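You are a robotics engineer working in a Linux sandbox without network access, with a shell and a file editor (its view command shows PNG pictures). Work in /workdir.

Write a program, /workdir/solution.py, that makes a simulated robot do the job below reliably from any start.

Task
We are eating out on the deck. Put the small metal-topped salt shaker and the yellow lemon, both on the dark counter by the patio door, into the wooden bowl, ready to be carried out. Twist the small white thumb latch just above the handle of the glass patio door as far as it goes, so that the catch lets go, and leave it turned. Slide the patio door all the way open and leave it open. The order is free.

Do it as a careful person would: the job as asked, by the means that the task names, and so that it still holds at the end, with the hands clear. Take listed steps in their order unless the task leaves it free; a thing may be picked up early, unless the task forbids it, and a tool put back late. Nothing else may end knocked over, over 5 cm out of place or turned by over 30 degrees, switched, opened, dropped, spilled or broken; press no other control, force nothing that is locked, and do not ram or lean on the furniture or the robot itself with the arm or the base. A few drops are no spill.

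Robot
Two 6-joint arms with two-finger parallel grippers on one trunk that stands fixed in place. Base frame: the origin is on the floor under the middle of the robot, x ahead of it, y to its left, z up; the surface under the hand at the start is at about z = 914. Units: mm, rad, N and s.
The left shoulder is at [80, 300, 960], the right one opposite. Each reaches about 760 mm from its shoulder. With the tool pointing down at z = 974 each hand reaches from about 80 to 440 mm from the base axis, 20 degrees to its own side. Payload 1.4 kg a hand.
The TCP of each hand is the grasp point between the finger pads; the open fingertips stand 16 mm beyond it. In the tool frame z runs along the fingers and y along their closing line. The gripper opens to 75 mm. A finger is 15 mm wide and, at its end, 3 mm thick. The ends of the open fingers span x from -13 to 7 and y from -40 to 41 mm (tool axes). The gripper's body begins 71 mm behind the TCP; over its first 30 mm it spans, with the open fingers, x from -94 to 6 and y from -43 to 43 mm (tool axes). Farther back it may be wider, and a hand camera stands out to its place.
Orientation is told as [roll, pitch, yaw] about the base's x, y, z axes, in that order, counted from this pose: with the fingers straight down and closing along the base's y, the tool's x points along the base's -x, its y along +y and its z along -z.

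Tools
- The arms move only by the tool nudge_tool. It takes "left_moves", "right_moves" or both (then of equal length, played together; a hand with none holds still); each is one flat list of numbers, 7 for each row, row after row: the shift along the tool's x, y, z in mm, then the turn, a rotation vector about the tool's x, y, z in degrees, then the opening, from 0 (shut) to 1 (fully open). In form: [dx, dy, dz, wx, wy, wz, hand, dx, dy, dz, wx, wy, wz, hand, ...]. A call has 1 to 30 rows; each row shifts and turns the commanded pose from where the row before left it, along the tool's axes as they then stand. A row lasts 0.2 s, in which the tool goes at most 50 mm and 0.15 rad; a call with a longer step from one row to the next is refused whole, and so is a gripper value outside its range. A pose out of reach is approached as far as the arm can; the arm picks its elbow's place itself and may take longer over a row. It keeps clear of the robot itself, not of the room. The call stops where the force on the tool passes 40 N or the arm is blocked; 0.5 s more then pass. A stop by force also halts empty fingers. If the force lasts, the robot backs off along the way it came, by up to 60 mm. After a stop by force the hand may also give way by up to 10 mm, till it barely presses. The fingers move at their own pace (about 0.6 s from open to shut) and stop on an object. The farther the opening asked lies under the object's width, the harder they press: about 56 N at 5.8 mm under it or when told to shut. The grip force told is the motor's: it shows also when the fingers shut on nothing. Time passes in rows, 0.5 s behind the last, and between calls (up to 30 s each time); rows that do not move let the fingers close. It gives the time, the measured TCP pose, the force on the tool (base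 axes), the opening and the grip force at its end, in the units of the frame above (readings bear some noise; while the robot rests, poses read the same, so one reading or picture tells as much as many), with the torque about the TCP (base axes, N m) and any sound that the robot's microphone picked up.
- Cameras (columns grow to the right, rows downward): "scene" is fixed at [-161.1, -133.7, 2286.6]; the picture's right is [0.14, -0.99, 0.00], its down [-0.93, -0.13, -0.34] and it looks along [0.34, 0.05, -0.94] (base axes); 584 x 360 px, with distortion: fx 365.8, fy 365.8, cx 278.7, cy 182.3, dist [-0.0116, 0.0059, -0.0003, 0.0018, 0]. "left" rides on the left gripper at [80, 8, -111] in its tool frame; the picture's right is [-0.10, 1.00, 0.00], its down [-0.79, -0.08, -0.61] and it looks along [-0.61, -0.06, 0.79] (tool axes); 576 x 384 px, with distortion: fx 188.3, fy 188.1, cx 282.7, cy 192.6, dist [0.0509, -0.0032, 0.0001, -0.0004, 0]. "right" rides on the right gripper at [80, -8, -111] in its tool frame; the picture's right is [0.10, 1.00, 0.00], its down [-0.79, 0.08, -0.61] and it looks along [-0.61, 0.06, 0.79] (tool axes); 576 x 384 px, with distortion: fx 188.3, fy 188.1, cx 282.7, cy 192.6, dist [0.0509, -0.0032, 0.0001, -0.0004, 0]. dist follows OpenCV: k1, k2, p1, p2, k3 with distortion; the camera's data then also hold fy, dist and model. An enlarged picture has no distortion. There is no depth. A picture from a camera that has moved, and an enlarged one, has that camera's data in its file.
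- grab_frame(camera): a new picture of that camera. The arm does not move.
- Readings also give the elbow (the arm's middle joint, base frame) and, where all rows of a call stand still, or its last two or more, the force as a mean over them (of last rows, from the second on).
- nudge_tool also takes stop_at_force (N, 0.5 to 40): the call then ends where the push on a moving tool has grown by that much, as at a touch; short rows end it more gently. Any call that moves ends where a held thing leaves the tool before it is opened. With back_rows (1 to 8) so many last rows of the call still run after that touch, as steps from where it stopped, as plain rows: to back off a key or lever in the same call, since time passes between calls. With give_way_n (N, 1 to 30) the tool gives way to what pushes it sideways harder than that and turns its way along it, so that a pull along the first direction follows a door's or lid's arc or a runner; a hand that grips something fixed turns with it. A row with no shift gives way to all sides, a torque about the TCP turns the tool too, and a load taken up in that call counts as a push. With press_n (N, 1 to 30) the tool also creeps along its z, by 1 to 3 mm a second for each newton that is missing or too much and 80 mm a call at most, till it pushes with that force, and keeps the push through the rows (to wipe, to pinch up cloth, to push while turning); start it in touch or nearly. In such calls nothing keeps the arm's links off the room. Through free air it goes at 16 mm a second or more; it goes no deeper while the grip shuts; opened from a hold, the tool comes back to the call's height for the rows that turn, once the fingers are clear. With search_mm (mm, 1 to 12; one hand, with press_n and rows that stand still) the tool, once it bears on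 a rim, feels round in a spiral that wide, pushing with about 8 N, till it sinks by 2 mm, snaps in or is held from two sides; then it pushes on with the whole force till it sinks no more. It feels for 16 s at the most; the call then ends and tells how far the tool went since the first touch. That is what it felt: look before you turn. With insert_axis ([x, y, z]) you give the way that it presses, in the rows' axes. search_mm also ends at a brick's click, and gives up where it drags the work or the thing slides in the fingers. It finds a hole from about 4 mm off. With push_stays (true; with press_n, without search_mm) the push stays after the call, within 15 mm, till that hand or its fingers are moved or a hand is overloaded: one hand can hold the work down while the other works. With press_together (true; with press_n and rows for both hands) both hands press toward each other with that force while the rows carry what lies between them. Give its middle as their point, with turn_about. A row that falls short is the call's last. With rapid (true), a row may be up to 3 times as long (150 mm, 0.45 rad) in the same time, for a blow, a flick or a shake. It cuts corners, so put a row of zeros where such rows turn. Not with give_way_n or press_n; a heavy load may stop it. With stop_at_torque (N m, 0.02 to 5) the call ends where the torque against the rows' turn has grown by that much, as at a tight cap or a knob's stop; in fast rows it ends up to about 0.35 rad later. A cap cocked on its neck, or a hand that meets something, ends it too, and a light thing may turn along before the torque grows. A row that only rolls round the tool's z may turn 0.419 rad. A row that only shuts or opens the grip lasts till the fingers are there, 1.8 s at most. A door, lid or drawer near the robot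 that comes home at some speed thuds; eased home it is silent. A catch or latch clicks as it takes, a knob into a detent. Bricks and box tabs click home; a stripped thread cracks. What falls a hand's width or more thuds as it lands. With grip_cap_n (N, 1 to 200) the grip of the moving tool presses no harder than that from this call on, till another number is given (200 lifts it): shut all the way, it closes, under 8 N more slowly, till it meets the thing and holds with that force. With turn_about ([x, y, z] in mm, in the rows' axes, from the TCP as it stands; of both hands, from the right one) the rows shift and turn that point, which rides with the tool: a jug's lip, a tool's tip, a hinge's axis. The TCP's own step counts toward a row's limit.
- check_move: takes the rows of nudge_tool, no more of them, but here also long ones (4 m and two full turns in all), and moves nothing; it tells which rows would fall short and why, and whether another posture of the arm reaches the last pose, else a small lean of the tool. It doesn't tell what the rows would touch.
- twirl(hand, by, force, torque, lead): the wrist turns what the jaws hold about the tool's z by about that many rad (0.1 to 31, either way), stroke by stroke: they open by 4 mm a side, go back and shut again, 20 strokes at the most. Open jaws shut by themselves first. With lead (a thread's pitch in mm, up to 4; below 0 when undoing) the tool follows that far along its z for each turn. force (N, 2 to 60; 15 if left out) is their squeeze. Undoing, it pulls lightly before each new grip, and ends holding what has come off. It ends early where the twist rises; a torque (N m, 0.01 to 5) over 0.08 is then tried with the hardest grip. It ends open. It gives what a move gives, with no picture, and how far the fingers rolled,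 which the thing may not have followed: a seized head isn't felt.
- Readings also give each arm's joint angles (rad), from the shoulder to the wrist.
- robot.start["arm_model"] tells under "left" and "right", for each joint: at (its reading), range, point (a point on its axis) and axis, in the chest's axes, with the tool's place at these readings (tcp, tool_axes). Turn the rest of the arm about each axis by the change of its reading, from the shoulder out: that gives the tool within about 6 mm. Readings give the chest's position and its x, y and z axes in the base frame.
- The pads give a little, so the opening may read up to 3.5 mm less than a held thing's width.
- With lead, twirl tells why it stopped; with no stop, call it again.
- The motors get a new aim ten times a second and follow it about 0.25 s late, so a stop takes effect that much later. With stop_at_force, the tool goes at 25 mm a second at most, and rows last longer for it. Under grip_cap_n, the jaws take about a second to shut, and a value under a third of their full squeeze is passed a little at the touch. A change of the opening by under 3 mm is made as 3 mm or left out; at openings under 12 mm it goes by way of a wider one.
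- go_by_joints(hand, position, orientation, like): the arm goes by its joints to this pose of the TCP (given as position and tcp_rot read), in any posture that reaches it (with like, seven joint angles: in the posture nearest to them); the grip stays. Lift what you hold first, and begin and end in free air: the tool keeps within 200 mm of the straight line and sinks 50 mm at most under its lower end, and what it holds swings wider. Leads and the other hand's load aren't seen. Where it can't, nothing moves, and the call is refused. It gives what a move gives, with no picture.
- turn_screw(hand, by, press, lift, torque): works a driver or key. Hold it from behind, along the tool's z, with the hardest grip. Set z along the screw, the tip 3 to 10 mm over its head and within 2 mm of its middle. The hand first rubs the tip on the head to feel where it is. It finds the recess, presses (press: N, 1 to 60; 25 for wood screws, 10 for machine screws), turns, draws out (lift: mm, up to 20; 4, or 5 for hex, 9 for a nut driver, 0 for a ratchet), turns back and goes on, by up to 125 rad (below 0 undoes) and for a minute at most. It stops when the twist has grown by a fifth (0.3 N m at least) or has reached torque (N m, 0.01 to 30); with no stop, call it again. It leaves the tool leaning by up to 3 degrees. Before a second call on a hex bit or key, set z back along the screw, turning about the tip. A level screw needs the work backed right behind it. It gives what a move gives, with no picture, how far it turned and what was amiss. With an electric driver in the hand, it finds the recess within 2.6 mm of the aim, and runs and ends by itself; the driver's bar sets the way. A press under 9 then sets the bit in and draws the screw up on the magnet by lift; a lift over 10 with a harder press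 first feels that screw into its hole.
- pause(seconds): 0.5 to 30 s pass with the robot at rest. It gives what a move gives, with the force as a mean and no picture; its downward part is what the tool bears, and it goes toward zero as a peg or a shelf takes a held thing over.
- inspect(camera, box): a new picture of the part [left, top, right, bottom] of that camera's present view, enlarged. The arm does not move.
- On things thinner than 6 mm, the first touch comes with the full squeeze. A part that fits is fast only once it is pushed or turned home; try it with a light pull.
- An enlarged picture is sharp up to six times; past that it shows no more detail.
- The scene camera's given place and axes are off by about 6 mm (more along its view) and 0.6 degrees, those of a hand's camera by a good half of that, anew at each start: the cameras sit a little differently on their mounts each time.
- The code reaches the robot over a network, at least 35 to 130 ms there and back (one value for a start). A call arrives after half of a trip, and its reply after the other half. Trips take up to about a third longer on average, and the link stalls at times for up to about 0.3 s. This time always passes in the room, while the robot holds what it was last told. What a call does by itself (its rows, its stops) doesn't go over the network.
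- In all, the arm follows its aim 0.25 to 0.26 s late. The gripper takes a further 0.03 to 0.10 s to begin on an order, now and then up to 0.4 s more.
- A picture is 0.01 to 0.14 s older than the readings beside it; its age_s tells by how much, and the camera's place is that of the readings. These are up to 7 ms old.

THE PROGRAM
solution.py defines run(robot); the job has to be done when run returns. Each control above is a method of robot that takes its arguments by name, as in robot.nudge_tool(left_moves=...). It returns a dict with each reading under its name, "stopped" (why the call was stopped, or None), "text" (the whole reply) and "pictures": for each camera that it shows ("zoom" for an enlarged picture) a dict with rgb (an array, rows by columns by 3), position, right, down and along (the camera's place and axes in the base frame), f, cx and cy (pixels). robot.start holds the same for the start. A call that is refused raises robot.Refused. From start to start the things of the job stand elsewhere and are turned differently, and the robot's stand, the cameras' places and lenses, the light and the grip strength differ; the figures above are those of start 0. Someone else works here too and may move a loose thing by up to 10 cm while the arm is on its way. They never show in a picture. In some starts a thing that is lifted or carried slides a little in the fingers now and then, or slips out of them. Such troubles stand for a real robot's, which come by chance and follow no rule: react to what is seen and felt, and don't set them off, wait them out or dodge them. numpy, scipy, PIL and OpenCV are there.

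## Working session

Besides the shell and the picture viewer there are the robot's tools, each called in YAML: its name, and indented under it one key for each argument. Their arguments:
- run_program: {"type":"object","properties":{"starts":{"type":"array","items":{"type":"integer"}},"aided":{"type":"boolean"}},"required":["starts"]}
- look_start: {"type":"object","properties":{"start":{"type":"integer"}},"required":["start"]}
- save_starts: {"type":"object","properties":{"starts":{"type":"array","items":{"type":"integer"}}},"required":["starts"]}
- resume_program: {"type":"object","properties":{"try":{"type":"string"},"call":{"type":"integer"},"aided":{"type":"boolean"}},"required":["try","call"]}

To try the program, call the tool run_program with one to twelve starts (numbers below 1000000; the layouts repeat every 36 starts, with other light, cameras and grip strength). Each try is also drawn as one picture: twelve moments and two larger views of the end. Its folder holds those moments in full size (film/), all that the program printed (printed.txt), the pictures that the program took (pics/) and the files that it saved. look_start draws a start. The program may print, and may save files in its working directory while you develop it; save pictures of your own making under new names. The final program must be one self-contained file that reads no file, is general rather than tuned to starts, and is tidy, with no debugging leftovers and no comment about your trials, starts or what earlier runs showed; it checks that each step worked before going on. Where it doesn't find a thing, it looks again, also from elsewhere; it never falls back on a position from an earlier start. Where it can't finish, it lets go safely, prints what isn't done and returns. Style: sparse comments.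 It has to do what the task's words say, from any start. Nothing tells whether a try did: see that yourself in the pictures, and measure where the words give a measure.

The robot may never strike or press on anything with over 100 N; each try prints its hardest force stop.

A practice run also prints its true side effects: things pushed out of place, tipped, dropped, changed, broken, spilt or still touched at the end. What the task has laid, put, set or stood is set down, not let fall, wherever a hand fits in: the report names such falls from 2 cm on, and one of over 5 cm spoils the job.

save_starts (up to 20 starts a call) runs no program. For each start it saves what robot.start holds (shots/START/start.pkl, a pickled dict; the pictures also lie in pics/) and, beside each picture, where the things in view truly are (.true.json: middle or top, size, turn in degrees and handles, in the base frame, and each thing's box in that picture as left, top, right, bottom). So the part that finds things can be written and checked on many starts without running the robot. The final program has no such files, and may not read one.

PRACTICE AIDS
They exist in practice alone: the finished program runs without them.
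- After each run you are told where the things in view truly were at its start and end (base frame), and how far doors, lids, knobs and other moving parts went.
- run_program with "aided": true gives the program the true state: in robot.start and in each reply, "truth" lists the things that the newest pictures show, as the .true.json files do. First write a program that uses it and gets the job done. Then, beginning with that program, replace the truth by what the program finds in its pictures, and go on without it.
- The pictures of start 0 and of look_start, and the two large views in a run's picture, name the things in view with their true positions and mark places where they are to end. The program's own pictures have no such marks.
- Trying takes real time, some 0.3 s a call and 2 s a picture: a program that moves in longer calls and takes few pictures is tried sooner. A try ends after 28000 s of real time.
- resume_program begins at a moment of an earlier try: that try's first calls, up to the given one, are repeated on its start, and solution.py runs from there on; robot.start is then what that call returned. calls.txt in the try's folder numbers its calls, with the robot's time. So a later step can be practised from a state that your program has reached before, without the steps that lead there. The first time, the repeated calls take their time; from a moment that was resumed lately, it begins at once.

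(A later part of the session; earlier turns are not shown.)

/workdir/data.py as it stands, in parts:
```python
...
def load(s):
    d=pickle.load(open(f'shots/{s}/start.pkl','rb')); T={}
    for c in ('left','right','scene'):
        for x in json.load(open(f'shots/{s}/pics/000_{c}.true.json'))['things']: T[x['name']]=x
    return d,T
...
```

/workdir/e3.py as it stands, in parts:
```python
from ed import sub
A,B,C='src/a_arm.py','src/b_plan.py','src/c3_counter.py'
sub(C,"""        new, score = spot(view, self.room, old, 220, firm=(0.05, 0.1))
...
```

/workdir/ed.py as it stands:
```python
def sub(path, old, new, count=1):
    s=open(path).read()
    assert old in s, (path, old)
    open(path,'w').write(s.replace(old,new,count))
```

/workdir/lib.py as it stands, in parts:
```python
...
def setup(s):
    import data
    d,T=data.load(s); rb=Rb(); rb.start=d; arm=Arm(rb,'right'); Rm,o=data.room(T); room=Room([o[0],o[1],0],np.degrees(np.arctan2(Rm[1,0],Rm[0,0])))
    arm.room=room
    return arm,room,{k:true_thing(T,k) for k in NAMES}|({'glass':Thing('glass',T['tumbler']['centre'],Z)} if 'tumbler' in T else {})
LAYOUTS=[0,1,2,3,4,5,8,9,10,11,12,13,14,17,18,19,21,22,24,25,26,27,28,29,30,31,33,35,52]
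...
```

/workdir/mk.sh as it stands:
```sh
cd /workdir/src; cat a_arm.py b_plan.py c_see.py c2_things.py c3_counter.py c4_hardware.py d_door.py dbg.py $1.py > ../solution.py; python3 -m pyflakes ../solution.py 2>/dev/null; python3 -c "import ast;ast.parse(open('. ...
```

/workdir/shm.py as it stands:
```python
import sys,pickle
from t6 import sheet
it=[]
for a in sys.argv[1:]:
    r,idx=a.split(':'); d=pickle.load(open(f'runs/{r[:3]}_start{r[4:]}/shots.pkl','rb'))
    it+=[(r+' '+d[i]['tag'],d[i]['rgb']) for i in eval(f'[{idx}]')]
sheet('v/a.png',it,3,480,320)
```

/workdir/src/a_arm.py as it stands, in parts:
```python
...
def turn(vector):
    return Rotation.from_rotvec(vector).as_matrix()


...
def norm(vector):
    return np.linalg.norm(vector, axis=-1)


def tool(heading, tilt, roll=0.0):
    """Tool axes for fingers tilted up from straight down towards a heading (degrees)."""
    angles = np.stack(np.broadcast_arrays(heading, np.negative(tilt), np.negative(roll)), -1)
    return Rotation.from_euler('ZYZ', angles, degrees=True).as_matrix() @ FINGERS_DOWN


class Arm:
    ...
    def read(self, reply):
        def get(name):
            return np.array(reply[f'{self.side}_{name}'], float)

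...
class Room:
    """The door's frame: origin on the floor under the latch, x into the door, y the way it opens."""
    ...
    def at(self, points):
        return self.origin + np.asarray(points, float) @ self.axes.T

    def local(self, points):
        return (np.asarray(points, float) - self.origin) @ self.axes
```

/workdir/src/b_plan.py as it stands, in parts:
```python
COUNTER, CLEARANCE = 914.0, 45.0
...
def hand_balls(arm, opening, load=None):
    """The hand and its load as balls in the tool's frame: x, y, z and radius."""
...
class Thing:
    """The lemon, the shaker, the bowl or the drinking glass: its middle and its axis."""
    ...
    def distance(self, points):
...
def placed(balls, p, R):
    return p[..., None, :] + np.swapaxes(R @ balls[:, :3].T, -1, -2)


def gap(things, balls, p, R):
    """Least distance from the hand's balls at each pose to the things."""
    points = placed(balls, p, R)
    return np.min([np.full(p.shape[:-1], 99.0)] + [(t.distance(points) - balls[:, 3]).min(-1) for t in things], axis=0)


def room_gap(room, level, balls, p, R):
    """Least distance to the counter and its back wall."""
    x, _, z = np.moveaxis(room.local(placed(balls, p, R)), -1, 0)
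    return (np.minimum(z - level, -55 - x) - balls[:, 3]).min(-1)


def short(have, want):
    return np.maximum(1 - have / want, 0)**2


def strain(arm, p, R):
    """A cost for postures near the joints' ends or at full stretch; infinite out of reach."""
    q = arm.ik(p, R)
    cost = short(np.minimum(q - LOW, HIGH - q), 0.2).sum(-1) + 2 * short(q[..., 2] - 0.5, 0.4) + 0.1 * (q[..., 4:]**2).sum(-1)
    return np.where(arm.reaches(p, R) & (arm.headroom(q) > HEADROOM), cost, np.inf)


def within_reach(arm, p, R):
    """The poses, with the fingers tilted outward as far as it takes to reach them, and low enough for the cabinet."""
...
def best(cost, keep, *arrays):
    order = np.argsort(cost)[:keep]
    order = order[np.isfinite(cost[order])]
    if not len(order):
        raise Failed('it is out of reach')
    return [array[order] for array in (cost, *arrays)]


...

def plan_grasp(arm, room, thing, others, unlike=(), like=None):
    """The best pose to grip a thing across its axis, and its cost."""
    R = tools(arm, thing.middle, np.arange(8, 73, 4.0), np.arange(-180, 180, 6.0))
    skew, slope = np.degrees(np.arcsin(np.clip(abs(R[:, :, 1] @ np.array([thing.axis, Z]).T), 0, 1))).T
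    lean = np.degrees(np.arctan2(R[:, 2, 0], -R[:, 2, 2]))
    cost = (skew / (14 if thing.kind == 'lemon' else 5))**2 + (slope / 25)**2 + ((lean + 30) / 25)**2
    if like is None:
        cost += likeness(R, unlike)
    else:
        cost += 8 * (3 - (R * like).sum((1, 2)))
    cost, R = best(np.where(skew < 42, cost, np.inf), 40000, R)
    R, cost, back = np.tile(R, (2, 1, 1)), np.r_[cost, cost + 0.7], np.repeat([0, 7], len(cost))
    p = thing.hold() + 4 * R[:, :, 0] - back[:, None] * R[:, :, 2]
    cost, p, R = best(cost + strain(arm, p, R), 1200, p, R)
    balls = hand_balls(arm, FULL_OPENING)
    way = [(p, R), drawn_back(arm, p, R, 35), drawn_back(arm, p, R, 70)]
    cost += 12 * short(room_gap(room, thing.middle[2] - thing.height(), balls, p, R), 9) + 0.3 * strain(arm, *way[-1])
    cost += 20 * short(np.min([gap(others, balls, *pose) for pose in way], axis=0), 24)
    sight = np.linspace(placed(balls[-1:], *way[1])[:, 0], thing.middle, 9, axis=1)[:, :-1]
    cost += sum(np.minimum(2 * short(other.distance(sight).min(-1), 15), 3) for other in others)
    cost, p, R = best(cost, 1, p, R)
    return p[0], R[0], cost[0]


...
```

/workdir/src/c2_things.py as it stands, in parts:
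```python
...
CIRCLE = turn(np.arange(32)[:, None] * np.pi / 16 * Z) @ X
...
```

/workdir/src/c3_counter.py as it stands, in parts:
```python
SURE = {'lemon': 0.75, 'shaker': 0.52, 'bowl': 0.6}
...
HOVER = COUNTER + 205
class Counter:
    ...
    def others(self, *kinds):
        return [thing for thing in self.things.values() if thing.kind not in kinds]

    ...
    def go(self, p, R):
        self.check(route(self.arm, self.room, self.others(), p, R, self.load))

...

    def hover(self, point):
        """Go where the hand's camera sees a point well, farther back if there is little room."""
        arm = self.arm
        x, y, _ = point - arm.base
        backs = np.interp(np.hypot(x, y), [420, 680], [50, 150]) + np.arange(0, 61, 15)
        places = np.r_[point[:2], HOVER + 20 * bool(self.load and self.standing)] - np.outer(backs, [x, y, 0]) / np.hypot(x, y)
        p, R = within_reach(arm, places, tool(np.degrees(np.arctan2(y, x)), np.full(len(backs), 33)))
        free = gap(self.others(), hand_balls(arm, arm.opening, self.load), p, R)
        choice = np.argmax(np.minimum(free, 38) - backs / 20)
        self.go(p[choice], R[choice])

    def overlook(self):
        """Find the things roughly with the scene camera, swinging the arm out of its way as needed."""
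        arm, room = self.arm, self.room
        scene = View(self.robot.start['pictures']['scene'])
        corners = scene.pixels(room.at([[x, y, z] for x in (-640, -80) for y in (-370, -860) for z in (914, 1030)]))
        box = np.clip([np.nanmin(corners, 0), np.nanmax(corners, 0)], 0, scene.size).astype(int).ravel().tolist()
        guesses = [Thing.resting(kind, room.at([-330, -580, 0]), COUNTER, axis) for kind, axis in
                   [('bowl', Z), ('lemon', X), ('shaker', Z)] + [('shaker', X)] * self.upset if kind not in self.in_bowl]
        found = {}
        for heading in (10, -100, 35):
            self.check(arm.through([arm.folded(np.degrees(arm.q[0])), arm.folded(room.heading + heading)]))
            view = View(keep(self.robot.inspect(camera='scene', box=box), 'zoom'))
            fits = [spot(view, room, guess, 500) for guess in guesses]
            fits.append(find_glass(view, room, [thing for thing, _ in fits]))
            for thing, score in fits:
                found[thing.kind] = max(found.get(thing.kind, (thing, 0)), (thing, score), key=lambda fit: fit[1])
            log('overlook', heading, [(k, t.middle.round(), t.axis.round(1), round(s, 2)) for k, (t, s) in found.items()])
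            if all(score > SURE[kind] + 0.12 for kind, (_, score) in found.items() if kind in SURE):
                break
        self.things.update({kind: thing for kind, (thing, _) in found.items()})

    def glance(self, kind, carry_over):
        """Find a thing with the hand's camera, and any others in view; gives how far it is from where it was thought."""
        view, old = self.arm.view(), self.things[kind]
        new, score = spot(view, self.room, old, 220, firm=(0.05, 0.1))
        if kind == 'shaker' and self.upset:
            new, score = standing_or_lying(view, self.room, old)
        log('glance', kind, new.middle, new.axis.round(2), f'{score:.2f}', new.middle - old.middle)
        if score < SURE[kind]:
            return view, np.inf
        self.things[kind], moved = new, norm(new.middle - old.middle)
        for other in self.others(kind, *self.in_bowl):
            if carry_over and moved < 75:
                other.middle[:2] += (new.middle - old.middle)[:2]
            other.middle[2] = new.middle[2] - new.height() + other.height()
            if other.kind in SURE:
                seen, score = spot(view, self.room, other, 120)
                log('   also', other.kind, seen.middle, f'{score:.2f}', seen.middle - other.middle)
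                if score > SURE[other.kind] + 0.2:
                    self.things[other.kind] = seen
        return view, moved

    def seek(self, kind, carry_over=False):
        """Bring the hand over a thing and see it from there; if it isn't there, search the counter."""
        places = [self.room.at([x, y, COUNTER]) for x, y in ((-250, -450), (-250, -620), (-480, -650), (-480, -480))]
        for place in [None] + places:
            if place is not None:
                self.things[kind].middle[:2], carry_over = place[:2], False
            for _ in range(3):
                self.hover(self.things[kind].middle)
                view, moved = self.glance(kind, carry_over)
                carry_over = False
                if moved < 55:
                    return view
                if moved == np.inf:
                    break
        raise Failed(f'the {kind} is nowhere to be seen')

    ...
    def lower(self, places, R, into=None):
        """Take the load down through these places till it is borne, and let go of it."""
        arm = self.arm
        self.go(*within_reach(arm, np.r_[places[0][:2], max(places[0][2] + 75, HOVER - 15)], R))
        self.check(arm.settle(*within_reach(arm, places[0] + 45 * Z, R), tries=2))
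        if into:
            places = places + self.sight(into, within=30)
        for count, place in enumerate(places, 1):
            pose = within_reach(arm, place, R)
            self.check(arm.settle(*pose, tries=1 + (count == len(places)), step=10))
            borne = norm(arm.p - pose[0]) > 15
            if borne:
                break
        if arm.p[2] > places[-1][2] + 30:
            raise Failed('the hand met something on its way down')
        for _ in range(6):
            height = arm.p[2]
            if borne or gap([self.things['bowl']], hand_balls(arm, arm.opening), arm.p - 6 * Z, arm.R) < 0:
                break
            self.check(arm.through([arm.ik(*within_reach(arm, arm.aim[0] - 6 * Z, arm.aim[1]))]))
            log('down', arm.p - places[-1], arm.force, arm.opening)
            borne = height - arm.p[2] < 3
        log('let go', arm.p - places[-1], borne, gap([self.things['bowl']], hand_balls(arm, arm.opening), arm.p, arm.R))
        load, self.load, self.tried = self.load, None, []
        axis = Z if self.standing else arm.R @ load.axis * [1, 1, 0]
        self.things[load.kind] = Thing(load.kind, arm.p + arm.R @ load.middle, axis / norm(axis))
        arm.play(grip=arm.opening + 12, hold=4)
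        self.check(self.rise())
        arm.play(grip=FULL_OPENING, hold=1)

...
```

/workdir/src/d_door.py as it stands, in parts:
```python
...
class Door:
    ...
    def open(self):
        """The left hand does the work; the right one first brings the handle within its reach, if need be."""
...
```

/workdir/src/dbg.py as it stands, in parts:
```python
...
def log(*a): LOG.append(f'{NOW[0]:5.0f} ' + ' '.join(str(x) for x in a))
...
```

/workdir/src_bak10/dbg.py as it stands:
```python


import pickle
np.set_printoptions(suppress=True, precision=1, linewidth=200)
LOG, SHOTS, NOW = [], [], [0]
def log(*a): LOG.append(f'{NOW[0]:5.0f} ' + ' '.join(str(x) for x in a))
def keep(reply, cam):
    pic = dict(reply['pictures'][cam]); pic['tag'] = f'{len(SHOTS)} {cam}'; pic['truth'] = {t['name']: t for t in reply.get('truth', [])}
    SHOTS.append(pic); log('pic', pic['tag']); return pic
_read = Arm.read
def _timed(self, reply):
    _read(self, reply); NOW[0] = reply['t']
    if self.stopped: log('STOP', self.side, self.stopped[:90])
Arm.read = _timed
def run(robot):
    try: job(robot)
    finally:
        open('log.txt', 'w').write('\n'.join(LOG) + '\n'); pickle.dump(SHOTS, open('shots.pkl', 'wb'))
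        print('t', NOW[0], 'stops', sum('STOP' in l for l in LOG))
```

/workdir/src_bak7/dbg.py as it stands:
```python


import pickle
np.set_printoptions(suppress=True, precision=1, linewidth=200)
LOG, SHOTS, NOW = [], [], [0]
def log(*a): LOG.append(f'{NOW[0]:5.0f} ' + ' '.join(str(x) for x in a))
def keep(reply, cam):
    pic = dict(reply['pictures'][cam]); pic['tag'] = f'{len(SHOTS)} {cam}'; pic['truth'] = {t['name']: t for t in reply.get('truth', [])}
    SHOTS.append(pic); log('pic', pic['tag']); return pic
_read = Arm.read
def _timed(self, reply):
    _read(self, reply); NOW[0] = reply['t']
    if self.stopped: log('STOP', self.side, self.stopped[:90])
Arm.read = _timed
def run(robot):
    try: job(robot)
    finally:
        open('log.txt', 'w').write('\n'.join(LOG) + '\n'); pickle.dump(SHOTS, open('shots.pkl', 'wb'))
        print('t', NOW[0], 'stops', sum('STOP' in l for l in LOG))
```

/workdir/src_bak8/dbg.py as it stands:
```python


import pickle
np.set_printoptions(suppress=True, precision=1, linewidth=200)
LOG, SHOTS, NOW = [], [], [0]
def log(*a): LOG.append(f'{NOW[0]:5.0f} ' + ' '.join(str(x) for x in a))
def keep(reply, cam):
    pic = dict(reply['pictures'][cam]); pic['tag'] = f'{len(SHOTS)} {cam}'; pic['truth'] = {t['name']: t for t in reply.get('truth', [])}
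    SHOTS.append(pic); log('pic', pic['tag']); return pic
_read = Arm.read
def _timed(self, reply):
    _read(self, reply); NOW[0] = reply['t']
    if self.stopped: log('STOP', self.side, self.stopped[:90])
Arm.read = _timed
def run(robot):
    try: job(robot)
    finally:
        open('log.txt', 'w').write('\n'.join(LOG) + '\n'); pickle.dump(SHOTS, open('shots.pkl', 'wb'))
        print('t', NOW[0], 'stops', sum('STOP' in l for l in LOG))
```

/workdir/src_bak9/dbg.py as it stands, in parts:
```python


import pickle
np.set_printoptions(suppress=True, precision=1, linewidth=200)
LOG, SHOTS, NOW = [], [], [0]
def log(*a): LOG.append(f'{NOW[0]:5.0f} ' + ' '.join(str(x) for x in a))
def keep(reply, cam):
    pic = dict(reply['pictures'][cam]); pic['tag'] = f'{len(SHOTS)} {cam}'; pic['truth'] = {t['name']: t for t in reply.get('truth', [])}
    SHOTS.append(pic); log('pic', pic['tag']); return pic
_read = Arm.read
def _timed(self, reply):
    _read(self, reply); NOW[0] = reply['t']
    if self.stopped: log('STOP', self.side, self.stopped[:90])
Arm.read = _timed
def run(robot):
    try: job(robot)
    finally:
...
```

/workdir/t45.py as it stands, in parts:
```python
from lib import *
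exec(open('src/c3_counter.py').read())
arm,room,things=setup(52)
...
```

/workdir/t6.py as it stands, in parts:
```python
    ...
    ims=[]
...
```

View /workdir/v/a.png

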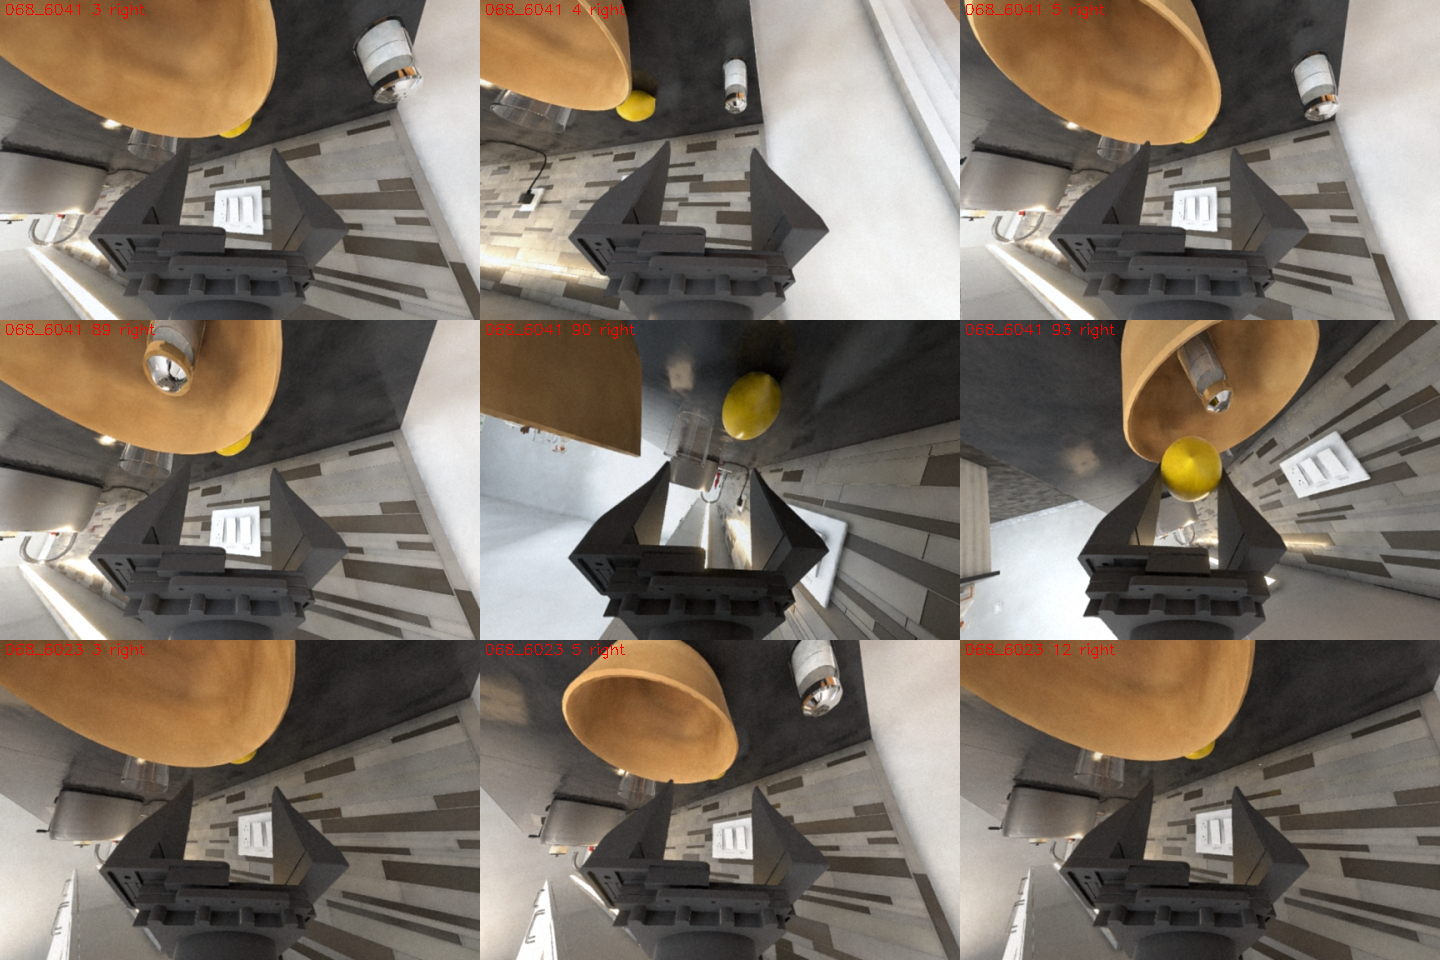

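```bash
cd /workdir; cat > t50.py <<'E'
import glob,re,numpy as np
np.set_printoptions(suppress=True,precision=0,linewidth=200)
vec=lambda s:[np.array(x.split(),float) for x in re.findall(r'\[([^\]]*)\]',s)]
n={}
for f in sorted(glob.glob('runs/0[4-6]*/log.txt')):
    L=open(f).read().splitlines()
    for i,l in enumerate(L):
        m=re.search(r'also (\w+) \[[^\]]*\] ([\d.]+)',l)
        if not m: continue
        kind,score=m[1],float(m[2]); seen,shift=vec(l); n[kind]=n.get(kind,0)+1
        if np.linalg.norm(shift)>38 and .45<score<{'lemon':.95,'shaker':.72,'bowl':.8}[kind]:
            nxt=next((vec(x)[0] for x in L[i+1:] if f'glance {kind}' in x and float(re.search(r'\] ([\d.]+) \[',x)[1])>.65),None)
            if nxt is not None: print(f[5:-8],l.split()[0],kind,score,'shift',shift,'later: err seen',np.linalg.norm((nxt-seen)[:2]).round(),'err old',np.linalg.norm((nxt-seen+shift)[:2]).round())
print(n)
E
python3 t50.py
```

```text
044_start14 50 bowl 0.63 shift [ 24. -46.   0.] later: err seen 51.0 err old 2.0
046_start1 49 shaker 0.46 shift [-38.   4.  -0.] later: err seen 50.0 err old 21.0
046_start1 51 bowl 0.58 shift [ 26. -40.   0.] later: err seen 46.0 err old 2.0
046_start9 37 shaker 0.46 shift [97. 44.  0.] later: err seen 107.0 err old 11.0
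050_start145 15 bowl 0.59 shift [ 21. -41.   0.] later: err seen 46.0 err old 0.0
051_start144 90 bowl 0.65 shift [  3. -50.   0.] later: err seen 53.0 err old 3.0
051_start146 92 bowl 0.5 shift [ 17. -55.   0.] later: err seen 59.0 err old 1.0
051_start146 114 bowl 0.51 shift [ 17. -54.   0.] later: err seen 56.0 err old 0.0
051_start146 134 bowl 0.51 shift [ 18. -56.   0.] later: err seen 59.0 err old 1.0
051_start168 93 bowl 0.72 shift [ 22. -44.   0.] later: err seen 44.0 err old 9.0
052_start171 51 bowl 0.65 shift [ 12. -42.   0.] later: err seen 43.0 err old 1.0
057_start1022 62 bowl 0.63 shift [ 14. -43.   0.] later: err seen 39.0 err old 9.0
061_start3024 91 bowl 0.54 shift [  0. -41.   0.] later: err seen 42.0 err old 2.0
061_start3025 15 bowl 0.56 shift [ 23. -38.   0.] later: err seen 44.0 err old 0.0
068_start5056 66 bowl 0.74 shift [ 22. -36.   0.] later: err seen 32.0 err old 11.0
068_start6023 25 bowl 0.68 shift [10. 79. -0.] later: err seen 27.0 err old 62.0
068_start6023 57 bowl 0.53 shift [ 14. -56.   0.] later: err seen 58.0 err old 1.0
068_start6023 82 bowl 0.5 shift [ 14. -56.   0.] later: err seen 58.0 err old 1.0
{'lemon': 304, 'shaker': 543, 'bowl': 374}
```

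```bash
cd /workdir; python3 - <<'E'
from ed import sub
s=open('src/c3_counter.py').read()
a=s.index('    def hover(self'); b=s.index('    def overlook')
s=s[:a]+'''    def hover(self, kind):
        height = HOVER + 20 * bool(self.load and self.standing)
        self.go(*plan_view(self.arm, self.things[kind], self.others(kind), self.load, height))

'''+s[b:]
open('src/c3_counter.py','w').write(s)
sub('src/c3_counter.py',"self.hover(self.things[kind].middle)","self.hover(kind)")
sub('src/c3_counter.py',"if score > SURE[other.kind] + 0.2:","if score > SURE[other.kind] + 0.2 * (norm(seen.middle - other.middle) < 65):")
sub('src/c3_counter.py',"if arm.p[2] > places[-1][2] + 30:","if arm.p[2] > places[-1][2] + (30 if self.load.kind == 'shaker' else 18):")
sub('src/b_plan.py','''def plan_grasp(''','''def plan_view(arm, thing, others, load, height):
    """A pose with room for the hand from which its camera sees a thing, past the bowl."""
    x, y, _ = thing.middle - arm.base
    swing, farther = np.array(list(itertools.product(range(-60, 61, 12), range(-15, 61, 15)))).T
    headings, back = np.degrees(np.arctan2(y, x)) + swing, np.interp(np.hypot(x, y), [420, 680], [50, 150]) + farther
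    places = np.r_[thing.middle[:2], height] - back[:, None] * (turn(np.radians(headings)[:, None] * Z) @ X)
    p, R = within_reach(arm, places, tool(headings, 33))
    balls = hand_balls(arm, arm.opening, load)
    sight = np.linspace(placed(balls[-1:], p, R)[:, 0], thing.middle, 30)
    cost = abs(swing) / 40 + abs(farther) / 50 + 0.1 * strain(arm, p, R) + 20 * short(gap([thing, *others], balls, p, R), 42)
    cost += sum(8 * short(other.distance(sight).min(0), 30) for other in others if other.kind == 'bowl')
    _, p, R = best(cost, 1, p, R)
    return p[0], R[0]


def plan_grasp(''')
E
cat > t51.py <<'E'
from lib import *
exec(open('src/c3_counter.py').read())
def hidden(bowl,cam,th):
    pts=np.concatenate([b[:3]+b[3]*CIRCLE@np.linalg.svd((b[:3]-cam)[None])[2][[1,2,0]] for b in th.balls()])
    return (bowl.distance(np.linspace(cam,pts,90)).min(0)<0).mean()
for s in LAYOUTS:
  for seed in range(3):
    arm,room,things=setup(s); arm.opening=75; rng=np.random.default_rng(s*10+seed); out=''
    if seed:
        room=arm.room=Room(room.origin+np.r_[rng.normal(0,12,2),0],room.heading+rng.normal(0,.7))
        off=np.r_[rng.normal(0,10,2),rng.uniform(0,18)]
        for t in things.values(): t.middle+=off
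    show=False
    for k in ('lemon','shaker','bowl'):
        th=things[k]; others=[t for t in things.values() if t is not th]
        x,y,_=th.middle-arm.base; h=np.degrees(np.arctan2(y,x))
        p0,R0=within_reach(arm,np.r_[(th.middle-np.array([x,y,0])/np.hypot(x,y)*np.interp(np.hypot(x,y),[420,680],[50,150]))[:2],HOVER],tool(h,33))
        p,R=plan_view(arm,th,others,None,HOVER); balls=hand_balls(arm,75)
        if norm(p-p0)>1:
            show=True; cam0,cam=[a+b@[80,-8,-111] for a,b in ((p0,R0),(p,R))]
            ray=R.T@(th.middle-cam); ray/=norm(ray)
            out+=f' | {k} swing {np.degrees(np.arctan2(R[1,2],R[0,2]))-h:.0f} d {norm((p-th.middle)[:2]):.0f}/{norm((p0-th.middle)[:2]):.0f} z {p[2]:.0f}/{p0[2]:.0f} gap {gap(others,balls,p,R):.0f}/{gap(others,balls,p0,R0):.0f} room {room_gap(room,COUNTER,balls,p,R):.0f}'
            if k!='bowl': out+=f" hid {hidden(things['bowl'],cam,th):.2f}/{hidden(things['bowl'],cam0,th):.2f} off-axis {np.degrees(np.arccos(ray@[-.61,.06,.79])):.0f}"
    if show: print(s,seed,out)
E
python3 t51.py
```

```text
5 2  | lemon swing -10 d 115/115 z 1089/1079 gap 40/22 room 157 hid 0.00/0.00 off-axis 21
10 1  | lemon swing 0 d 78/93 z 1084/1079 gap 44/31 room 154 hid 0.00/0.00 off-axis 22
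11 2  | lemon swing -9 d 122/122 z 1089/1084 gap 40/33 room 146 hid 0.00/0.00 off-axis 23
17 1  | lemon swing -8 d 148/148 z 1119/1119 gap 68/68 room 187 hid 0.00/0.00 off-axis 29
21 1  | lemon swing 0 d 107/122 z 1094/1089 gap 48/36 room 165 hid 0.00/0.00 off-axis 24 | shaker swing -12 d 73/73 z 1099/1094 gap 41/33 room 169 hid 0.00/0.00 off-axis 21
24 1  | lemon swing -0 d 100/115 z 1084/1079 gap 49/37 room 154 hid 0.00/0.00 off-axis 23
29 0  | lemon swing -20 d 83/98 z 1084/1074 gap 43/32 room 134 hid 0.00/0.41 off-axis 26
29 1  | lemon swing -21 d 96/96 z 1099/1074 gap 56/31 room 151 hid 0.00/0.36 off-axis 26
29 2  | lemon swing -20 d 100/100 z 1099/1074 gap 51/28 room 126 hid 0.00/0.53 off-axis 26
```

```bash
cd /workdir; cat > t52.py <<'E'
exec(open('t51.py').read().split('for s in LAYOUTS')[0])
res=[]
for s in LAYOUTS:
  for seed in range(8):
    arm,room,things=setup(s); arm.opening=75; rng=np.random.default_rng(s*10+seed)
    k=('bowl','bowl','lemon','shaker')[seed%4]; a=rng.uniform(0,7); things[k].middle[:2]+=rng.uniform(50,100)*np.array([np.cos(a),np.sin(a)])
    x,y,_=room.local(things[k].middle); m=90 if k=='bowl' else 35
    if x>-30-m or x<-640+m or y>-374-m or any(norm((things[k].middle-t.middle)[:2])<(115 if 'bowl' in (k,n) else 65) for n,t in things.items() if n!=k): continue
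    for kind in ('lemon','shaker','bowl'):
        th=things[kind]; others=[t for t in things.values() if t is not th]
        try: p,R=plan_view(arm,th,others,None,HOVER)
        except Failed as e: print(s,seed,k,kind,e); continue
        balls=hand_balls(arm,75)
        res.append((0 if kind=='bowl' else hidden(things['bowl'],p+R@[80,-8,-111],th),gap(things.values(),balls,p,R),room_gap(room,COUNTER,balls,p,R),s,seed))
r=np.array(res); print(len(r)); print(np.percentile(r[:,:3],[0,1,5,95,99,100],axis=0).round(2).tolist())
for s in LAYOUTS:
    arm,room,things=setup(s); arm.opening=75
    for x, y in ((-250, -450), (-250, -620), (-480, -650), (-480, -480)):
        th=Thing('lemon',room.at([x,y,943]),X)
        try: plan_view(arm,th,[t for n,t in things.items() if n!='lemon'],None,HOVER)
        except Failed as e: print(s,x,y,e)
E
python3 t52.py; sh mk.sh x21
```

```text
552
[[0.0, 37.51, 96.76], [0.0, 39.28, 124.12], [0.0, 46.31, 143.7], [0.0, 99.0, 188.7], [0.0, 99.0, 189.06], [0.0, 99.0, 190.08]]
```

run_program:
  starts: [6041,6023,6077,6059,6053,6058,6065,6069,6072,6113]

```text
start 6041: the program ran to its end; ended at 125 s after 82 calls; force stops 0; side effects: patio door was not taken as far as it goes; picture: runs/069_start6041/film.png
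truly, at the start (base frame, mm): salt shaker middle [461.0, -458.0, 958.0], turned -130.0 degrees; wooden bowl middle [294.0, -609.0, 970.0], turned 32.0 degrees; lemon middle [463.0, -668.0, 942.0], turned -93.0 degrees; patio door latch middle [671.0, -52.0, 1132.0], turned to -0.0 degrees (shut 0.0, open 50.0); patio door middle [698.0, 347.0, 993.0], slid to 0.0 (shut 0.0, open 740.0); top counter drawer middle [253.0, -777.0, 802.0], slid to 0.0 (shut 0.0, open 400.0); tumbler middle [384.0, -800.0, 960.0], turned -90.0 degrees
truly, at the end (base frame, mm): salt shaker middle [319.0, -594.0, 984.0], turned -146.0 degrees; wooden bowl middle [295.0, -609.0, 970.0], turned 33.0 degrees; lemon middle [292.0, -610.0, 950.0], turned -55.0 degrees; patio door latch middle [671.0, -52.0, 1132.0], turned to -0.0 degrees (shut 0.0, open 50.0); patio door middle [698.0, 347.0, 993.0], slid to 0.0 (shut 0.0, open 740.0); tumbler middle [384.0, -800.0, 960.0], turned -90.0 degrees; top counter drawer middle [253.0, -777.0, 802.0], slid to 0.0 (shut 0.0, open 400.0)
truly, parts that move: patio door latch turns from 0 (shut) to 50 (open) degrees: -0 at the start, -0 to -0 on the way, -0 at the end; patio door slides from 0 (shut) to 740 (open) mm: 0 at the start, 0 to 0 on the way, 0 at the end; top counter drawer slides from 0 (shut) to 400 (open) mm: 0 at the start, 0 to 0 on the way, 0 at the end; fan wall switch turns from -6 (shut) to 6 (open) degrees: 6 at the start, 6 to 6 on the way, 6 at the end; counter light switch turns from -6 (shut) to 6 (open) degrees: 6 at the start, 6 to 6 on the way, 6 at the end
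Trying again: the shaker slipped from the fingers.
t 125.3 stops 1

start 6023: the program ran to its end; ended at 102 s after 63 calls; force stops 0; side effects: patio door was not taken as far as it goes; picture: runs/069_start6023/film.png
truly, at the start (base frame, mm): salt shaker middle [392.0, -513.0, 958.0], turned -110.0 degrees; wooden bowl middle [276.0, -715.0, 970.0], turned -166.0 degrees; lemon middle [458.0, -748.0, 942.0], turned 89.0 degrees; patio door latch middle [671.0, -102.0, 1132.0], turned to -0.0 degrees (shut 0.0, open 50.0); patio door middle [698.0, 297.0, 993.0], slid to 0.0 (shut 0.0, open 740.0); tumbler middle [350.0, -904.0, 960.0], turned -90.0 degrees
truly, at the end (base frame, mm): salt shaker middle [298.0, -717.0, 966.0], turned -116.0 degrees; wooden bowl middle [276.0, -715.0, 970.0], turned -166.0 degrees; lemon middle [253.0, -702.0, 953.0], turned 89.0 degrees; patio door latch middle [671.0, -102.0, 1132.0], turned to -0.0 degrees (shut 0.0, open 50.0); patio door middle [698.0, 297.0, 993.0], slid to 0.0 (shut 0.0, open 740.0); tumbler middle [350.0, -904.0, 960.0], turned -90.0 degrees
truly, parts that move: patio door latch turns from 0 (shut) to 50 (open) degrees: -0 at the start, -0 to -0 on the way, -0 at the end; patio door slides from 0 (shut) to 740 (open) mm: 0 at the start, 0 to 0 on the way, 0 at the end; fan wall switch turns from -6 (shut) to 6 (open) degrees: 6 at the start, 6 to 6 on the way, 6 at the end; counter light switch turns from -6 (shut) to 6 (open) degrees: 6 at the start, 6 to 6 on the way, 6 at the end
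t 102.1 stops 0

start 6077: the program ran to its end; ended at 91 s after 59 calls; force stops 0; side effects: patio door was not taken as far as it goes; picture: runs/069_start6077/film.png
truly, at the start (base frame, mm): salt shaker middle [461.0, -458.0, 958.0], turned -130.0 degrees; wooden bowl middle [294.0, -609.0, 970.0], turned 32.0 degrees; lemon middle [463.0, -668.0, 942.0], turned -93.0 degrees; patio door middle [698.0, 347.0, 993.0], slid to 0.0 (shut 0.0, open 740.0); tumbler middle [384.0, -800.0, 960.0], turned -90.0 degrees
truly, at the end (base frame, mm): salt shaker middle [281.0, -626.0, 966.0], turned 125.0 degrees; wooden bowl middle [296.0, -610.0, 970.0], turned 29.0 degrees; lemon middle [311.0, -588.0, 951.0], turned -41.0 degrees; patio door middle [698.0, 347.0, 993.0], slid to 0.0 (shut 0.0, open 740.0); tumbler middle [384.0, -800.0, 960.0], turned -90.0 degrees; top counter drawer middle [253.0, -777.0, 802.0], slid to 0.0 (shut 0.0, open 400.0)
truly, parts that move: patio door slides from 0 (shut) to 740 (open) mm: 0 at the start, 0 to 0 on the way, 0 at the end; top counter drawer slides from 0 (shut) to 400 (open) mm: 0 at the start, 0 to 0 on the way, 0 at the end; counter light switch turns from -6 (shut) to 6 (open) degrees: 6 at the start, 6 to 6 on the way, 6 at the end; fan wall switch turns from -6 (shut) to 6 (open) degrees: 6 at the start, 6 to 6 on the way, 6 at the end
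t 90.6 stops 0

start 6059: the program ran to its end; ended at 106 s after 67 calls; force stops 0; side effects: patio door was not taken as far as it goes; picture: runs/069_start6059/film.png
truly, at the start (base frame, mm): salt shaker middle [392.0, -513.0, 958.0], turned -110.0 degrees; wooden bowl middle [276.0, -715.0, 970.0], turned -166.0 degrees; lemon middle [458.0, -748.0, 942.0], turned 89.0 degrees; patio door latch middle [671.0, -102.0, 1132.0], turned to -0.0 degrees (shut 0.0, open 50.0); patio door middle [698.0, 297.0, 993.0], slid to 0.0 (shut 0.0, open 740.0); tumbler middle [350.0, -904.0, 960.0], turned -90.0 degrees
truly, at the end (base frame, mm): salt shaker middle [299.0, -719.0, 966.0], turned -119.0 degrees; wooden bowl middle [276.0, -715.0, 970.0], turned -166.0 degrees; lemon middle [253.0, -707.0, 951.0], turned 92.0 degrees; patio door latch middle [671.0, -102.0, 1132.0], turned to -0.0 degrees (shut 0.0, open 50.0); patio door middle [698.0, 297.0, 993.0], slid to 0.0 (shut 0.0, open 740.0); tumbler middle [350.0, -904.0, 960.0], turned -90.0 degrees
truly, parts that move: patio door latch turns from 0 (shut) to 50 (open) degrees: -0 at the start, -0 to -0 on the way, -0 at the end; patio door slides from 0 (shut) to 740 (open) mm: 0 at the start, 0 to 0 on the way, 0 at the end; fan wall switch turns from -6 (shut) to 6 (open) degrees: 6 at the start, 6 to 6 on the way, 6 at the end; counter light switch turns from -6 (shut) to 6 (open) degrees: 6 at the start, 6 to 6 on the way, 6 at the end
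t 105.8 stops 0

start 6053: the program ran to its end; ended at 104 s after 70 calls; force stops 0; side effects: patio door was not taken as far as it goes; picture: runs/069_start6053/film.png
truly, at the start (base frame, mm): salt shaker middle [448.0, -596.0, 958.0], turned 21.0 degrees; wooden bowl middle [255.0, -690.0, 970.0], turned -123.0 degrees; lemon middle [456.0, -739.0, 942.0], turned -92.0 degrees; patio door latch middle [671.0, -102.0, 1132.0], turned to -0.0 degrees (shut 0.0, open 50.0); patio door middle [698.0, 297.0, 993.0], slid to 0.0 (shut 0.0, open 740.0); top counter drawer middle [253.0, -827.0, 802.0], slid to 0.0 (shut 0.0, open 400.0); tumbler middle [350.0, -888.0, 960.0], turned -90.0 degrees
truly, at the end (base frame, mm): salt shaker middle [277.0, -692.0, 966.0], turned 66.0 degrees; wooden bowl middle [255.0, -694.0, 970.0], turned -117.0 degrees; lemon middle [228.0, -697.0, 952.0], turned -75.0 degrees; patio door latch middle [671.0, -102.0, 1132.0], turned to -0.0 degrees (shut 0.0, open 50.0); patio door middle [698.0, 297.0, 993.0], slid to 0.0 (shut 0.0, open 740.0); tumbler middle [350.0, -888.0, 960.0], turned -90.0 degrees; top counter drawer middle [253.0, -827.0, 802.0], slid to 0.0 (shut 0.0, open 400.0)
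truly, parts that move: patio door latch turns from 0 (shut) to 50 (open) degrees: -0 at the start, -0 to -0 on the way, -0 at the end; patio door slides from 0 (shut) to 740 (open) mm: 0 at the start, 0 to 0 on the way, 0 at the end; top counter drawer slides from 0 (shut) to 400 (open) mm: 0 at the start, 0 to 0 on the way, 0 at the end; fan wall switch turns from -6 (shut) to 6 (open) degrees: 6 at the start, 6 to 6 on the way, 6 at the end; counter light switch turns from -6 (shut) to 6 (open) degrees: 6 at the start, 6 to 6 on the way, 6 at the end; middle counter drawer slides from 0 (shut) to 400 (open) mm: 0 at the start, 0 to 0 on the way, 0 at the end
t 104.2 stops 0

start 6058: the program ran to its end; ended at 87 s after 64 calls; force stops 0; side effects: patio door was not taken as far as it goes; picture: runs/069_start6058/film.png
truly, at the start (base frame, mm): salt shaker middle [427.0, -575.0, 958.0], turned 115.0 degrees; wooden bowl middle [160.0, -658.0, 970.0], turned 13.0 degrees; lemon middle [351.0, -738.0, 942.0], turned 111.0 degrees; patio door latch middle [671.0, -102.0, 1132.0], turned to -0.0 degrees (shut 0.0, open 50.0); patio door middle [698.0, 297.0, 993.0], slid to 0.0 (shut 0.0, open 740.0)
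truly, at the end (base frame, mm): salt shaker middle [127.0, -673.0, 990.0], turned -17.0 degrees; wooden bowl middle [162.0, -658.0, 970.0], turned 16.0 degrees; lemon middle [183.0, -647.0, 951.0], turned 102.0 degrees; patio door latch middle [671.0, -102.0, 1132.0], turned to -0.0 degrees (shut 0.0, open 50.0); patio door middle [698.0, 297.0, 993.0], slid to 0.0 (shut 0.0, open 740.0)
truly, parts that move: patio door latch turns from 0 (shut) to 50 (open) degrees: -0 at the start, -0 to -0 on the way, -0 at the end; patio door slides from 0 (shut) to 740 (open) mm: 0 at the start, 0 to 0 on the way, 0 at the end; top counter drawer slides from 0 (shut) to 400 (open) mm: 0 at the start, 0 to 0 on the way, 0 at the end; middle counter drawer slides from 0 (shut) to 400 (open) mm: 0 at the start, 0 to 0 on the way, 0 at the end; fan wall switch turns from -6 (shut) to 6 (open) degrees: 6 at the start, 6 to 6 on the way, 6 at the end; counter light switch turns from -6 (shut) to 6 (open) degrees: 6 at the start, 6 to 6 on the way, 6 at the end
t 87.3 stops 0

start 6065: the program ran to its end; ended at 92 s after 69 calls; force stops 0; side effects: patio door was not taken as far as it goes; picture: runs/069_start6065/film.png
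truly, at the start (base frame, mm): salt shaker middle [601.0, -99.0, 958.0], turned 49.0 degrees; wooden bowl middle [515.0, -315.0, 970.0], turned -28.0 degrees; lemon middle [723.0, -201.0, 942.0], turned -114.0 degrees; patio door middle [283.0, 704.0, 993.0], slid to 0.0 (shut 0.0, open 740.0)
truly, at the end (base frame, mm): salt shaker middle [518.0, -341.0, 967.0], turned -23.0 degrees; wooden bowl middle [514.0, -315.0, 970.0], turned -28.0 degrees; lemon middle [500.0, -298.0, 951.0], turned -165.0 degrees; patio door middle [283.0, 704.0, 993.0], slid to 0.0 (shut 0.0, open 740.0)
truly, parts that move: patio door slides from 0 (shut) to 740 (open) mm: 0 at the start, 0 to 0 on the way, 0 at the end; top counter drawer slides from 0 (shut) to 400 (open) mm: 0 at the start, 0 to 0 on the way, 0 at the end; fan wall switch turns from -6 (shut) to 6 (open) degrees: 6 at the start, 6 to 6 on the way, 6 at the end; counter light switch turns from -6 (shut) to 6 (open) degrees: 6 at the start, 6 to 6 on the way, 6 at the end; patio door latch turns from 0 (shut) to 50 (open) degrees: -0 at the start, -0 to -0 on the way, -0 at the end
t 91.7 stops 0

start 6069: the program ran to its end; ended at 125 s after 89 calls; force stops 0; side effects: patio door was not taken as far as it goes; picture: runs/069_start6069/film.png
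truly, at the start (base frame, mm): salt shaker middle [360.0, -679.0, 958.0], turned 16.0 degrees; wooden bowl middle [212.0, -696.0, 970.0], turned 170.0 degrees; lemon middle [417.0, -794.0, 942.0], turned -35.0 degrees; patio door latch middle [671.0, -152.0, 1132.0], turned to -0.0 degrees (shut 0.0, open 50.0); patio door middle [698.0, 247.0, 993.0], slid to 0.0 (shut 0.0, open 740.0); top counter drawer middle [253.0, -877.0, 802.0], slid to 0.0 (shut 0.0, open 400.0)
truly, at the end (base frame, mm): salt shaker middle [192.0, -706.0, 966.0], turned -50.0 degrees; wooden bowl middle [212.0, -696.0, 970.0], turned 170.0 degrees; lemon middle [235.0, -684.0, 951.0], turned -62.0 degrees; patio door latch middle [671.0, -152.0, 1132.0], turned to -0.0 degrees (shut 0.0, open 50.0); patio door middle [698.0, 247.0, 993.0], slid to 0.0 (shut 0.0, open 740.0)
truly, parts that move: patio door latch turns from 0 (shut) to 50 (open) degrees: -0 at the start, -0 to -0 on the way, -0 at the end; patio door slides from 0 (shut) to 740 (open) mm: 0 at the start, 0 to 0 on the way, 0 at the end; top counter drawer slides from 0 (shut) to 400 (open) mm: 0 at the start, 0 to 0 on the way, 0 at the end; counter light switch turns from -6 (shut) to 6 (open) degrees: 6 at the start, 6 to 6 on the way, 6 at the end; fan wall switch turns from -6 (shut) to 6 (open) degrees: 6 at the start, 6 to 6 on the way, 6 at the end; middle counter drawer slides from 0 (shut) to 400 (open) mm: 0 at the start, 0 to 0 on the way, 0 at the end
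t 125.1 stops 0

start 6072: the program ran to its end; ended at 98 s after 62 calls; force stops 0; side effects: patio door was not taken as far as it goes; picture: runs/069_start6072/film.png
truly, at the start (base frame, mm): salt shaker middle [443.0, -581.0, 958.0], turned 180.0 degrees; wooden bowl middle [248.0, -665.0, 970.0], turned -92.0 degrees; lemon middle [454.0, -730.0, 942.0], turned -18.0 degrees; patio door latch middle [671.0, -102.0, 1132.0], turned to -0.0 degrees (shut 0.0, open 50.0); patio door middle [698.0, 297.0, 993.0], slid to 0.0 (shut 0.0, open 740.0); top counter drawer middle [253.0, -827.0, 802.0], slid to 0.0 (shut 0.0, open 400.0); tumbler middle [308.0, -850.0, 960.0], turned -90.0 degrees
truly, at the end (base frame, mm): salt shaker middle [265.0, -650.0, 966.0], turned 81.0 degrees; wooden bowl middle [248.0, -665.0, 970.0], turned -92.0 degrees; lemon middle [227.0, -681.0, 951.0], turned -37.0 degrees; patio door latch middle [671.0, -102.0, 1132.0], turned to -0.0 degrees (shut 0.0, open 50.0); patio door middle [698.0, 297.0, 993.0], slid to 0.0 (shut 0.0, open 740.0); tumbler middle [308.0, -850.0, 960.0], turned -90.0 degrees; top counter drawer middle [253.0, -827.0, 802.0], slid to 0.0 (shut 0.0, open 400.0)
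truly, parts that move: patio door latch turns from 0 (shut) to 50 (open) degrees: -0 at the start, -0 to -0 on the way, -0 at the end; patio door slides from 0 (shut) to 740 (open) mm: 0 at the start, 0 to 0 on the way, 0 at the end; top counter drawer slides from 0 (shut) to 400 (open) mm: 0 at the start, 0 to 0 on the way, 0 at the end; fan wall switch turns from -6 (shut) to 6 (open) degrees: 6 at the start, 6 to 6 on the way, 6 at the end; counter light switch turns from -6 (shut) to 6 (open) degrees: 6 at the start, 6 to 6 on the way, 6 at the end; middle counter drawer slides from 0 (shut) to 400 (open) mm: 0 at the start, 0 to 0 on the way, 0 at the end
t 98.2 stops 0

start 6113: the program ran to its end; ended at 99 s after 64 calls; force stops 0; side effects: patio door was not taken as far as it goes; picture: runs/069_start6113/film.png
truly, at the start (base frame, mm): salt shaker middle [461.0, -458.0, 958.0], turned -130.0 degrees; wooden bowl middle [294.0, -609.0, 970.0], turned 32.0 degrees; lemon middle [463.0, -668.0, 942.0], turned -93.0 degrees; patio door latch middle [671.0, -52.0, 1132.0], turned to -0.0 degrees (shut 0.0, open 50.0); patio door middle [698.0, 347.0, 993.0], slid to 0.0 (shut 0.0, open 740.0); top counter drawer middle [253.0, -777.0, 802.0], slid to 0.0 (shut 0.0, open 400.0); tumbler middle [384.0, -800.0, 960.0], turned -90.0 degrees
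truly, at the end (base frame, mm): salt shaker middle [273.0, -620.0, 966.0], turned -91.0 degrees; wooden bowl middle [294.0, -610.0, 970.0], turned 31.0 degrees; lemon middle [317.0, -599.0, 951.0], turned -69.0 degrees; patio door latch middle [671.0, -52.0, 1132.0], turned to -0.0 degrees (shut 0.0, open 50.0); patio door middle [698.0, 347.0, 993.0], slid to 0.0 (shut 0.0, open 740.0); tumbler middle [384.0, -800.0, 960.0], turned -90.0 degrees; top counter drawer middle [253.0, -777.0, 802.0], slid to 0.0 (shut 0.0, open 400.0)
truly, parts that move: patio door latch turns from 0 (shut) to 50 (open) degrees: -0 at the start, -0 to -0 on the way, -0 at the end; patio door slides from 0 (shut) to 740 (open) mm: 0 at the start, 0 to 0 on the way, 0 at the end; top counter drawer slides from 0 (shut) to 400 (open) mm: 0 at the start, 0 to 0 on the way, 0 at the end; fan wall switch turns from -6 (shut) to 6 (open) degrees: 6 at the start, 6 to 6 on the way, 6 at the end; counter light switch turns from -6 (shut) to 6 (open) degrees: 6 at the start, 6 to 6 on the way, 6 at the end; middle counter drawer slides from 0 (shut) to 400 (open) mm: 0 at the start, 0 to 0 on the way, 0 at the end
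t 98.9 stops 0
```

```bash
cd /workdir; for s in 6058 6041; do grep -v settle runs/069_start$s/log.txt | tail -16 | cut -c1-160; echo; done; python3 shm.py 069_6058:-3,-2,-1 069_6041:-3,-2,-1; grep -h "let go" runs/06[89]*/log.txt | awk '{print}' | sort -t']' -k1,1 | python3 -c "
import sys,re,numpy as np
a=np.array([[*map(float,re.search(r'\[([^\]]*)\]',l)[1].split()),float(l.split()[-1])] for l in sys.stdin]); print(len(a)); print(np.percentile(a,[0,10,50,90,100],axis=0).round(1))"
```

```text
   54 plan shaker [ 433.4 -579.5  969.8] 0.0
   57 pic 11 right
   57 sight shaker [ 441.1 -586.4  950.4] [0. 0. 1.] 0.70 [  4.9  -4.9 -10.5]
   62 gripped 35.5 [2.5 0.5 8.3] [-0.6  0.7  1.1]
   68 pic 12 right
   68 glance bowl [ 161.6 -673.6  980.2] [0. 0. 1.] 0.88 [-1.1  1.  17.7]
   68 release [-24.    1.4  -3.5] [-0.5 -0.2 -0.8] [-0.   0.1  1. ]
   73 pic 13 right
   73 sight bowl [ 159.1 -676.6  977.6] [0. 0. 1.] 0.78 [-2.5 -3.  -2.6]
   77 let go [-14.1  -8.1  19.8] True 0.974174988900991
   84 pic 14 right
   84 top [-0.2  2.5  1.2] 0.96
   84 in bowl lemon 4650
   84    lies [ 17.3  10.8 -19. ] [0.2 1.  0. ]
   84 in bowl shaker 3620
   84    lies [-31.7 -15.7  -3.5] [0. 0. 1.]

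   92 pic 17 right
   92 sight shaker [ 411.5 -495.4  930.6] [-0.9 -0.5  0. ] 0.68 [-2.1 -0.   1.1]
   97 gripped 39.5 [-2.9 -0.7  7.8] [-0.1  0.8  0. ]
  104 pic 18 right
  104 glance bowl [ 287.4 -616.6  982.7] [0. 0. 1.] 0.82 [  6.5 -13.7  16.8]
  104 release [26.8 13.4 18.5] [ 0.  -0.2 -1. ] [ 0.8  0.6 -0.2]
  110 pic 19 right
  110 sight bowl [ 291.2 -609.8  977.1] [0. 0. 1.] 0.78 [ 3.8  6.8 -5.6]
  116 down [-2.2 -4.2 -2.7] [ 2.2 -5.8  4.9] 39.0
  116 let go [-2.2 -4.2 -2.7] True 23.7125744107684
  122 pic 20 right
  122 top [-0.  -2.6  0.4] 0.96
  122 in bowl lemon 1804
  122    lies [  5.5  10.5 -19. ] [1.  0.3 0. ]
  122 in bowl shaker 5230
  122    lies [18.2  2.1 -3.5] [0. 0. 1.]

45
[[-14.1 -11.3  -8.4  -2.7]
 [ -2.2  -2.9  -5.9   2.1]
 [ -0.4   0.5  -0.6   7.4]
 [  1.3   1.6   4.1  15. ]
 [  4.3   8.   30.   59.8]]
```

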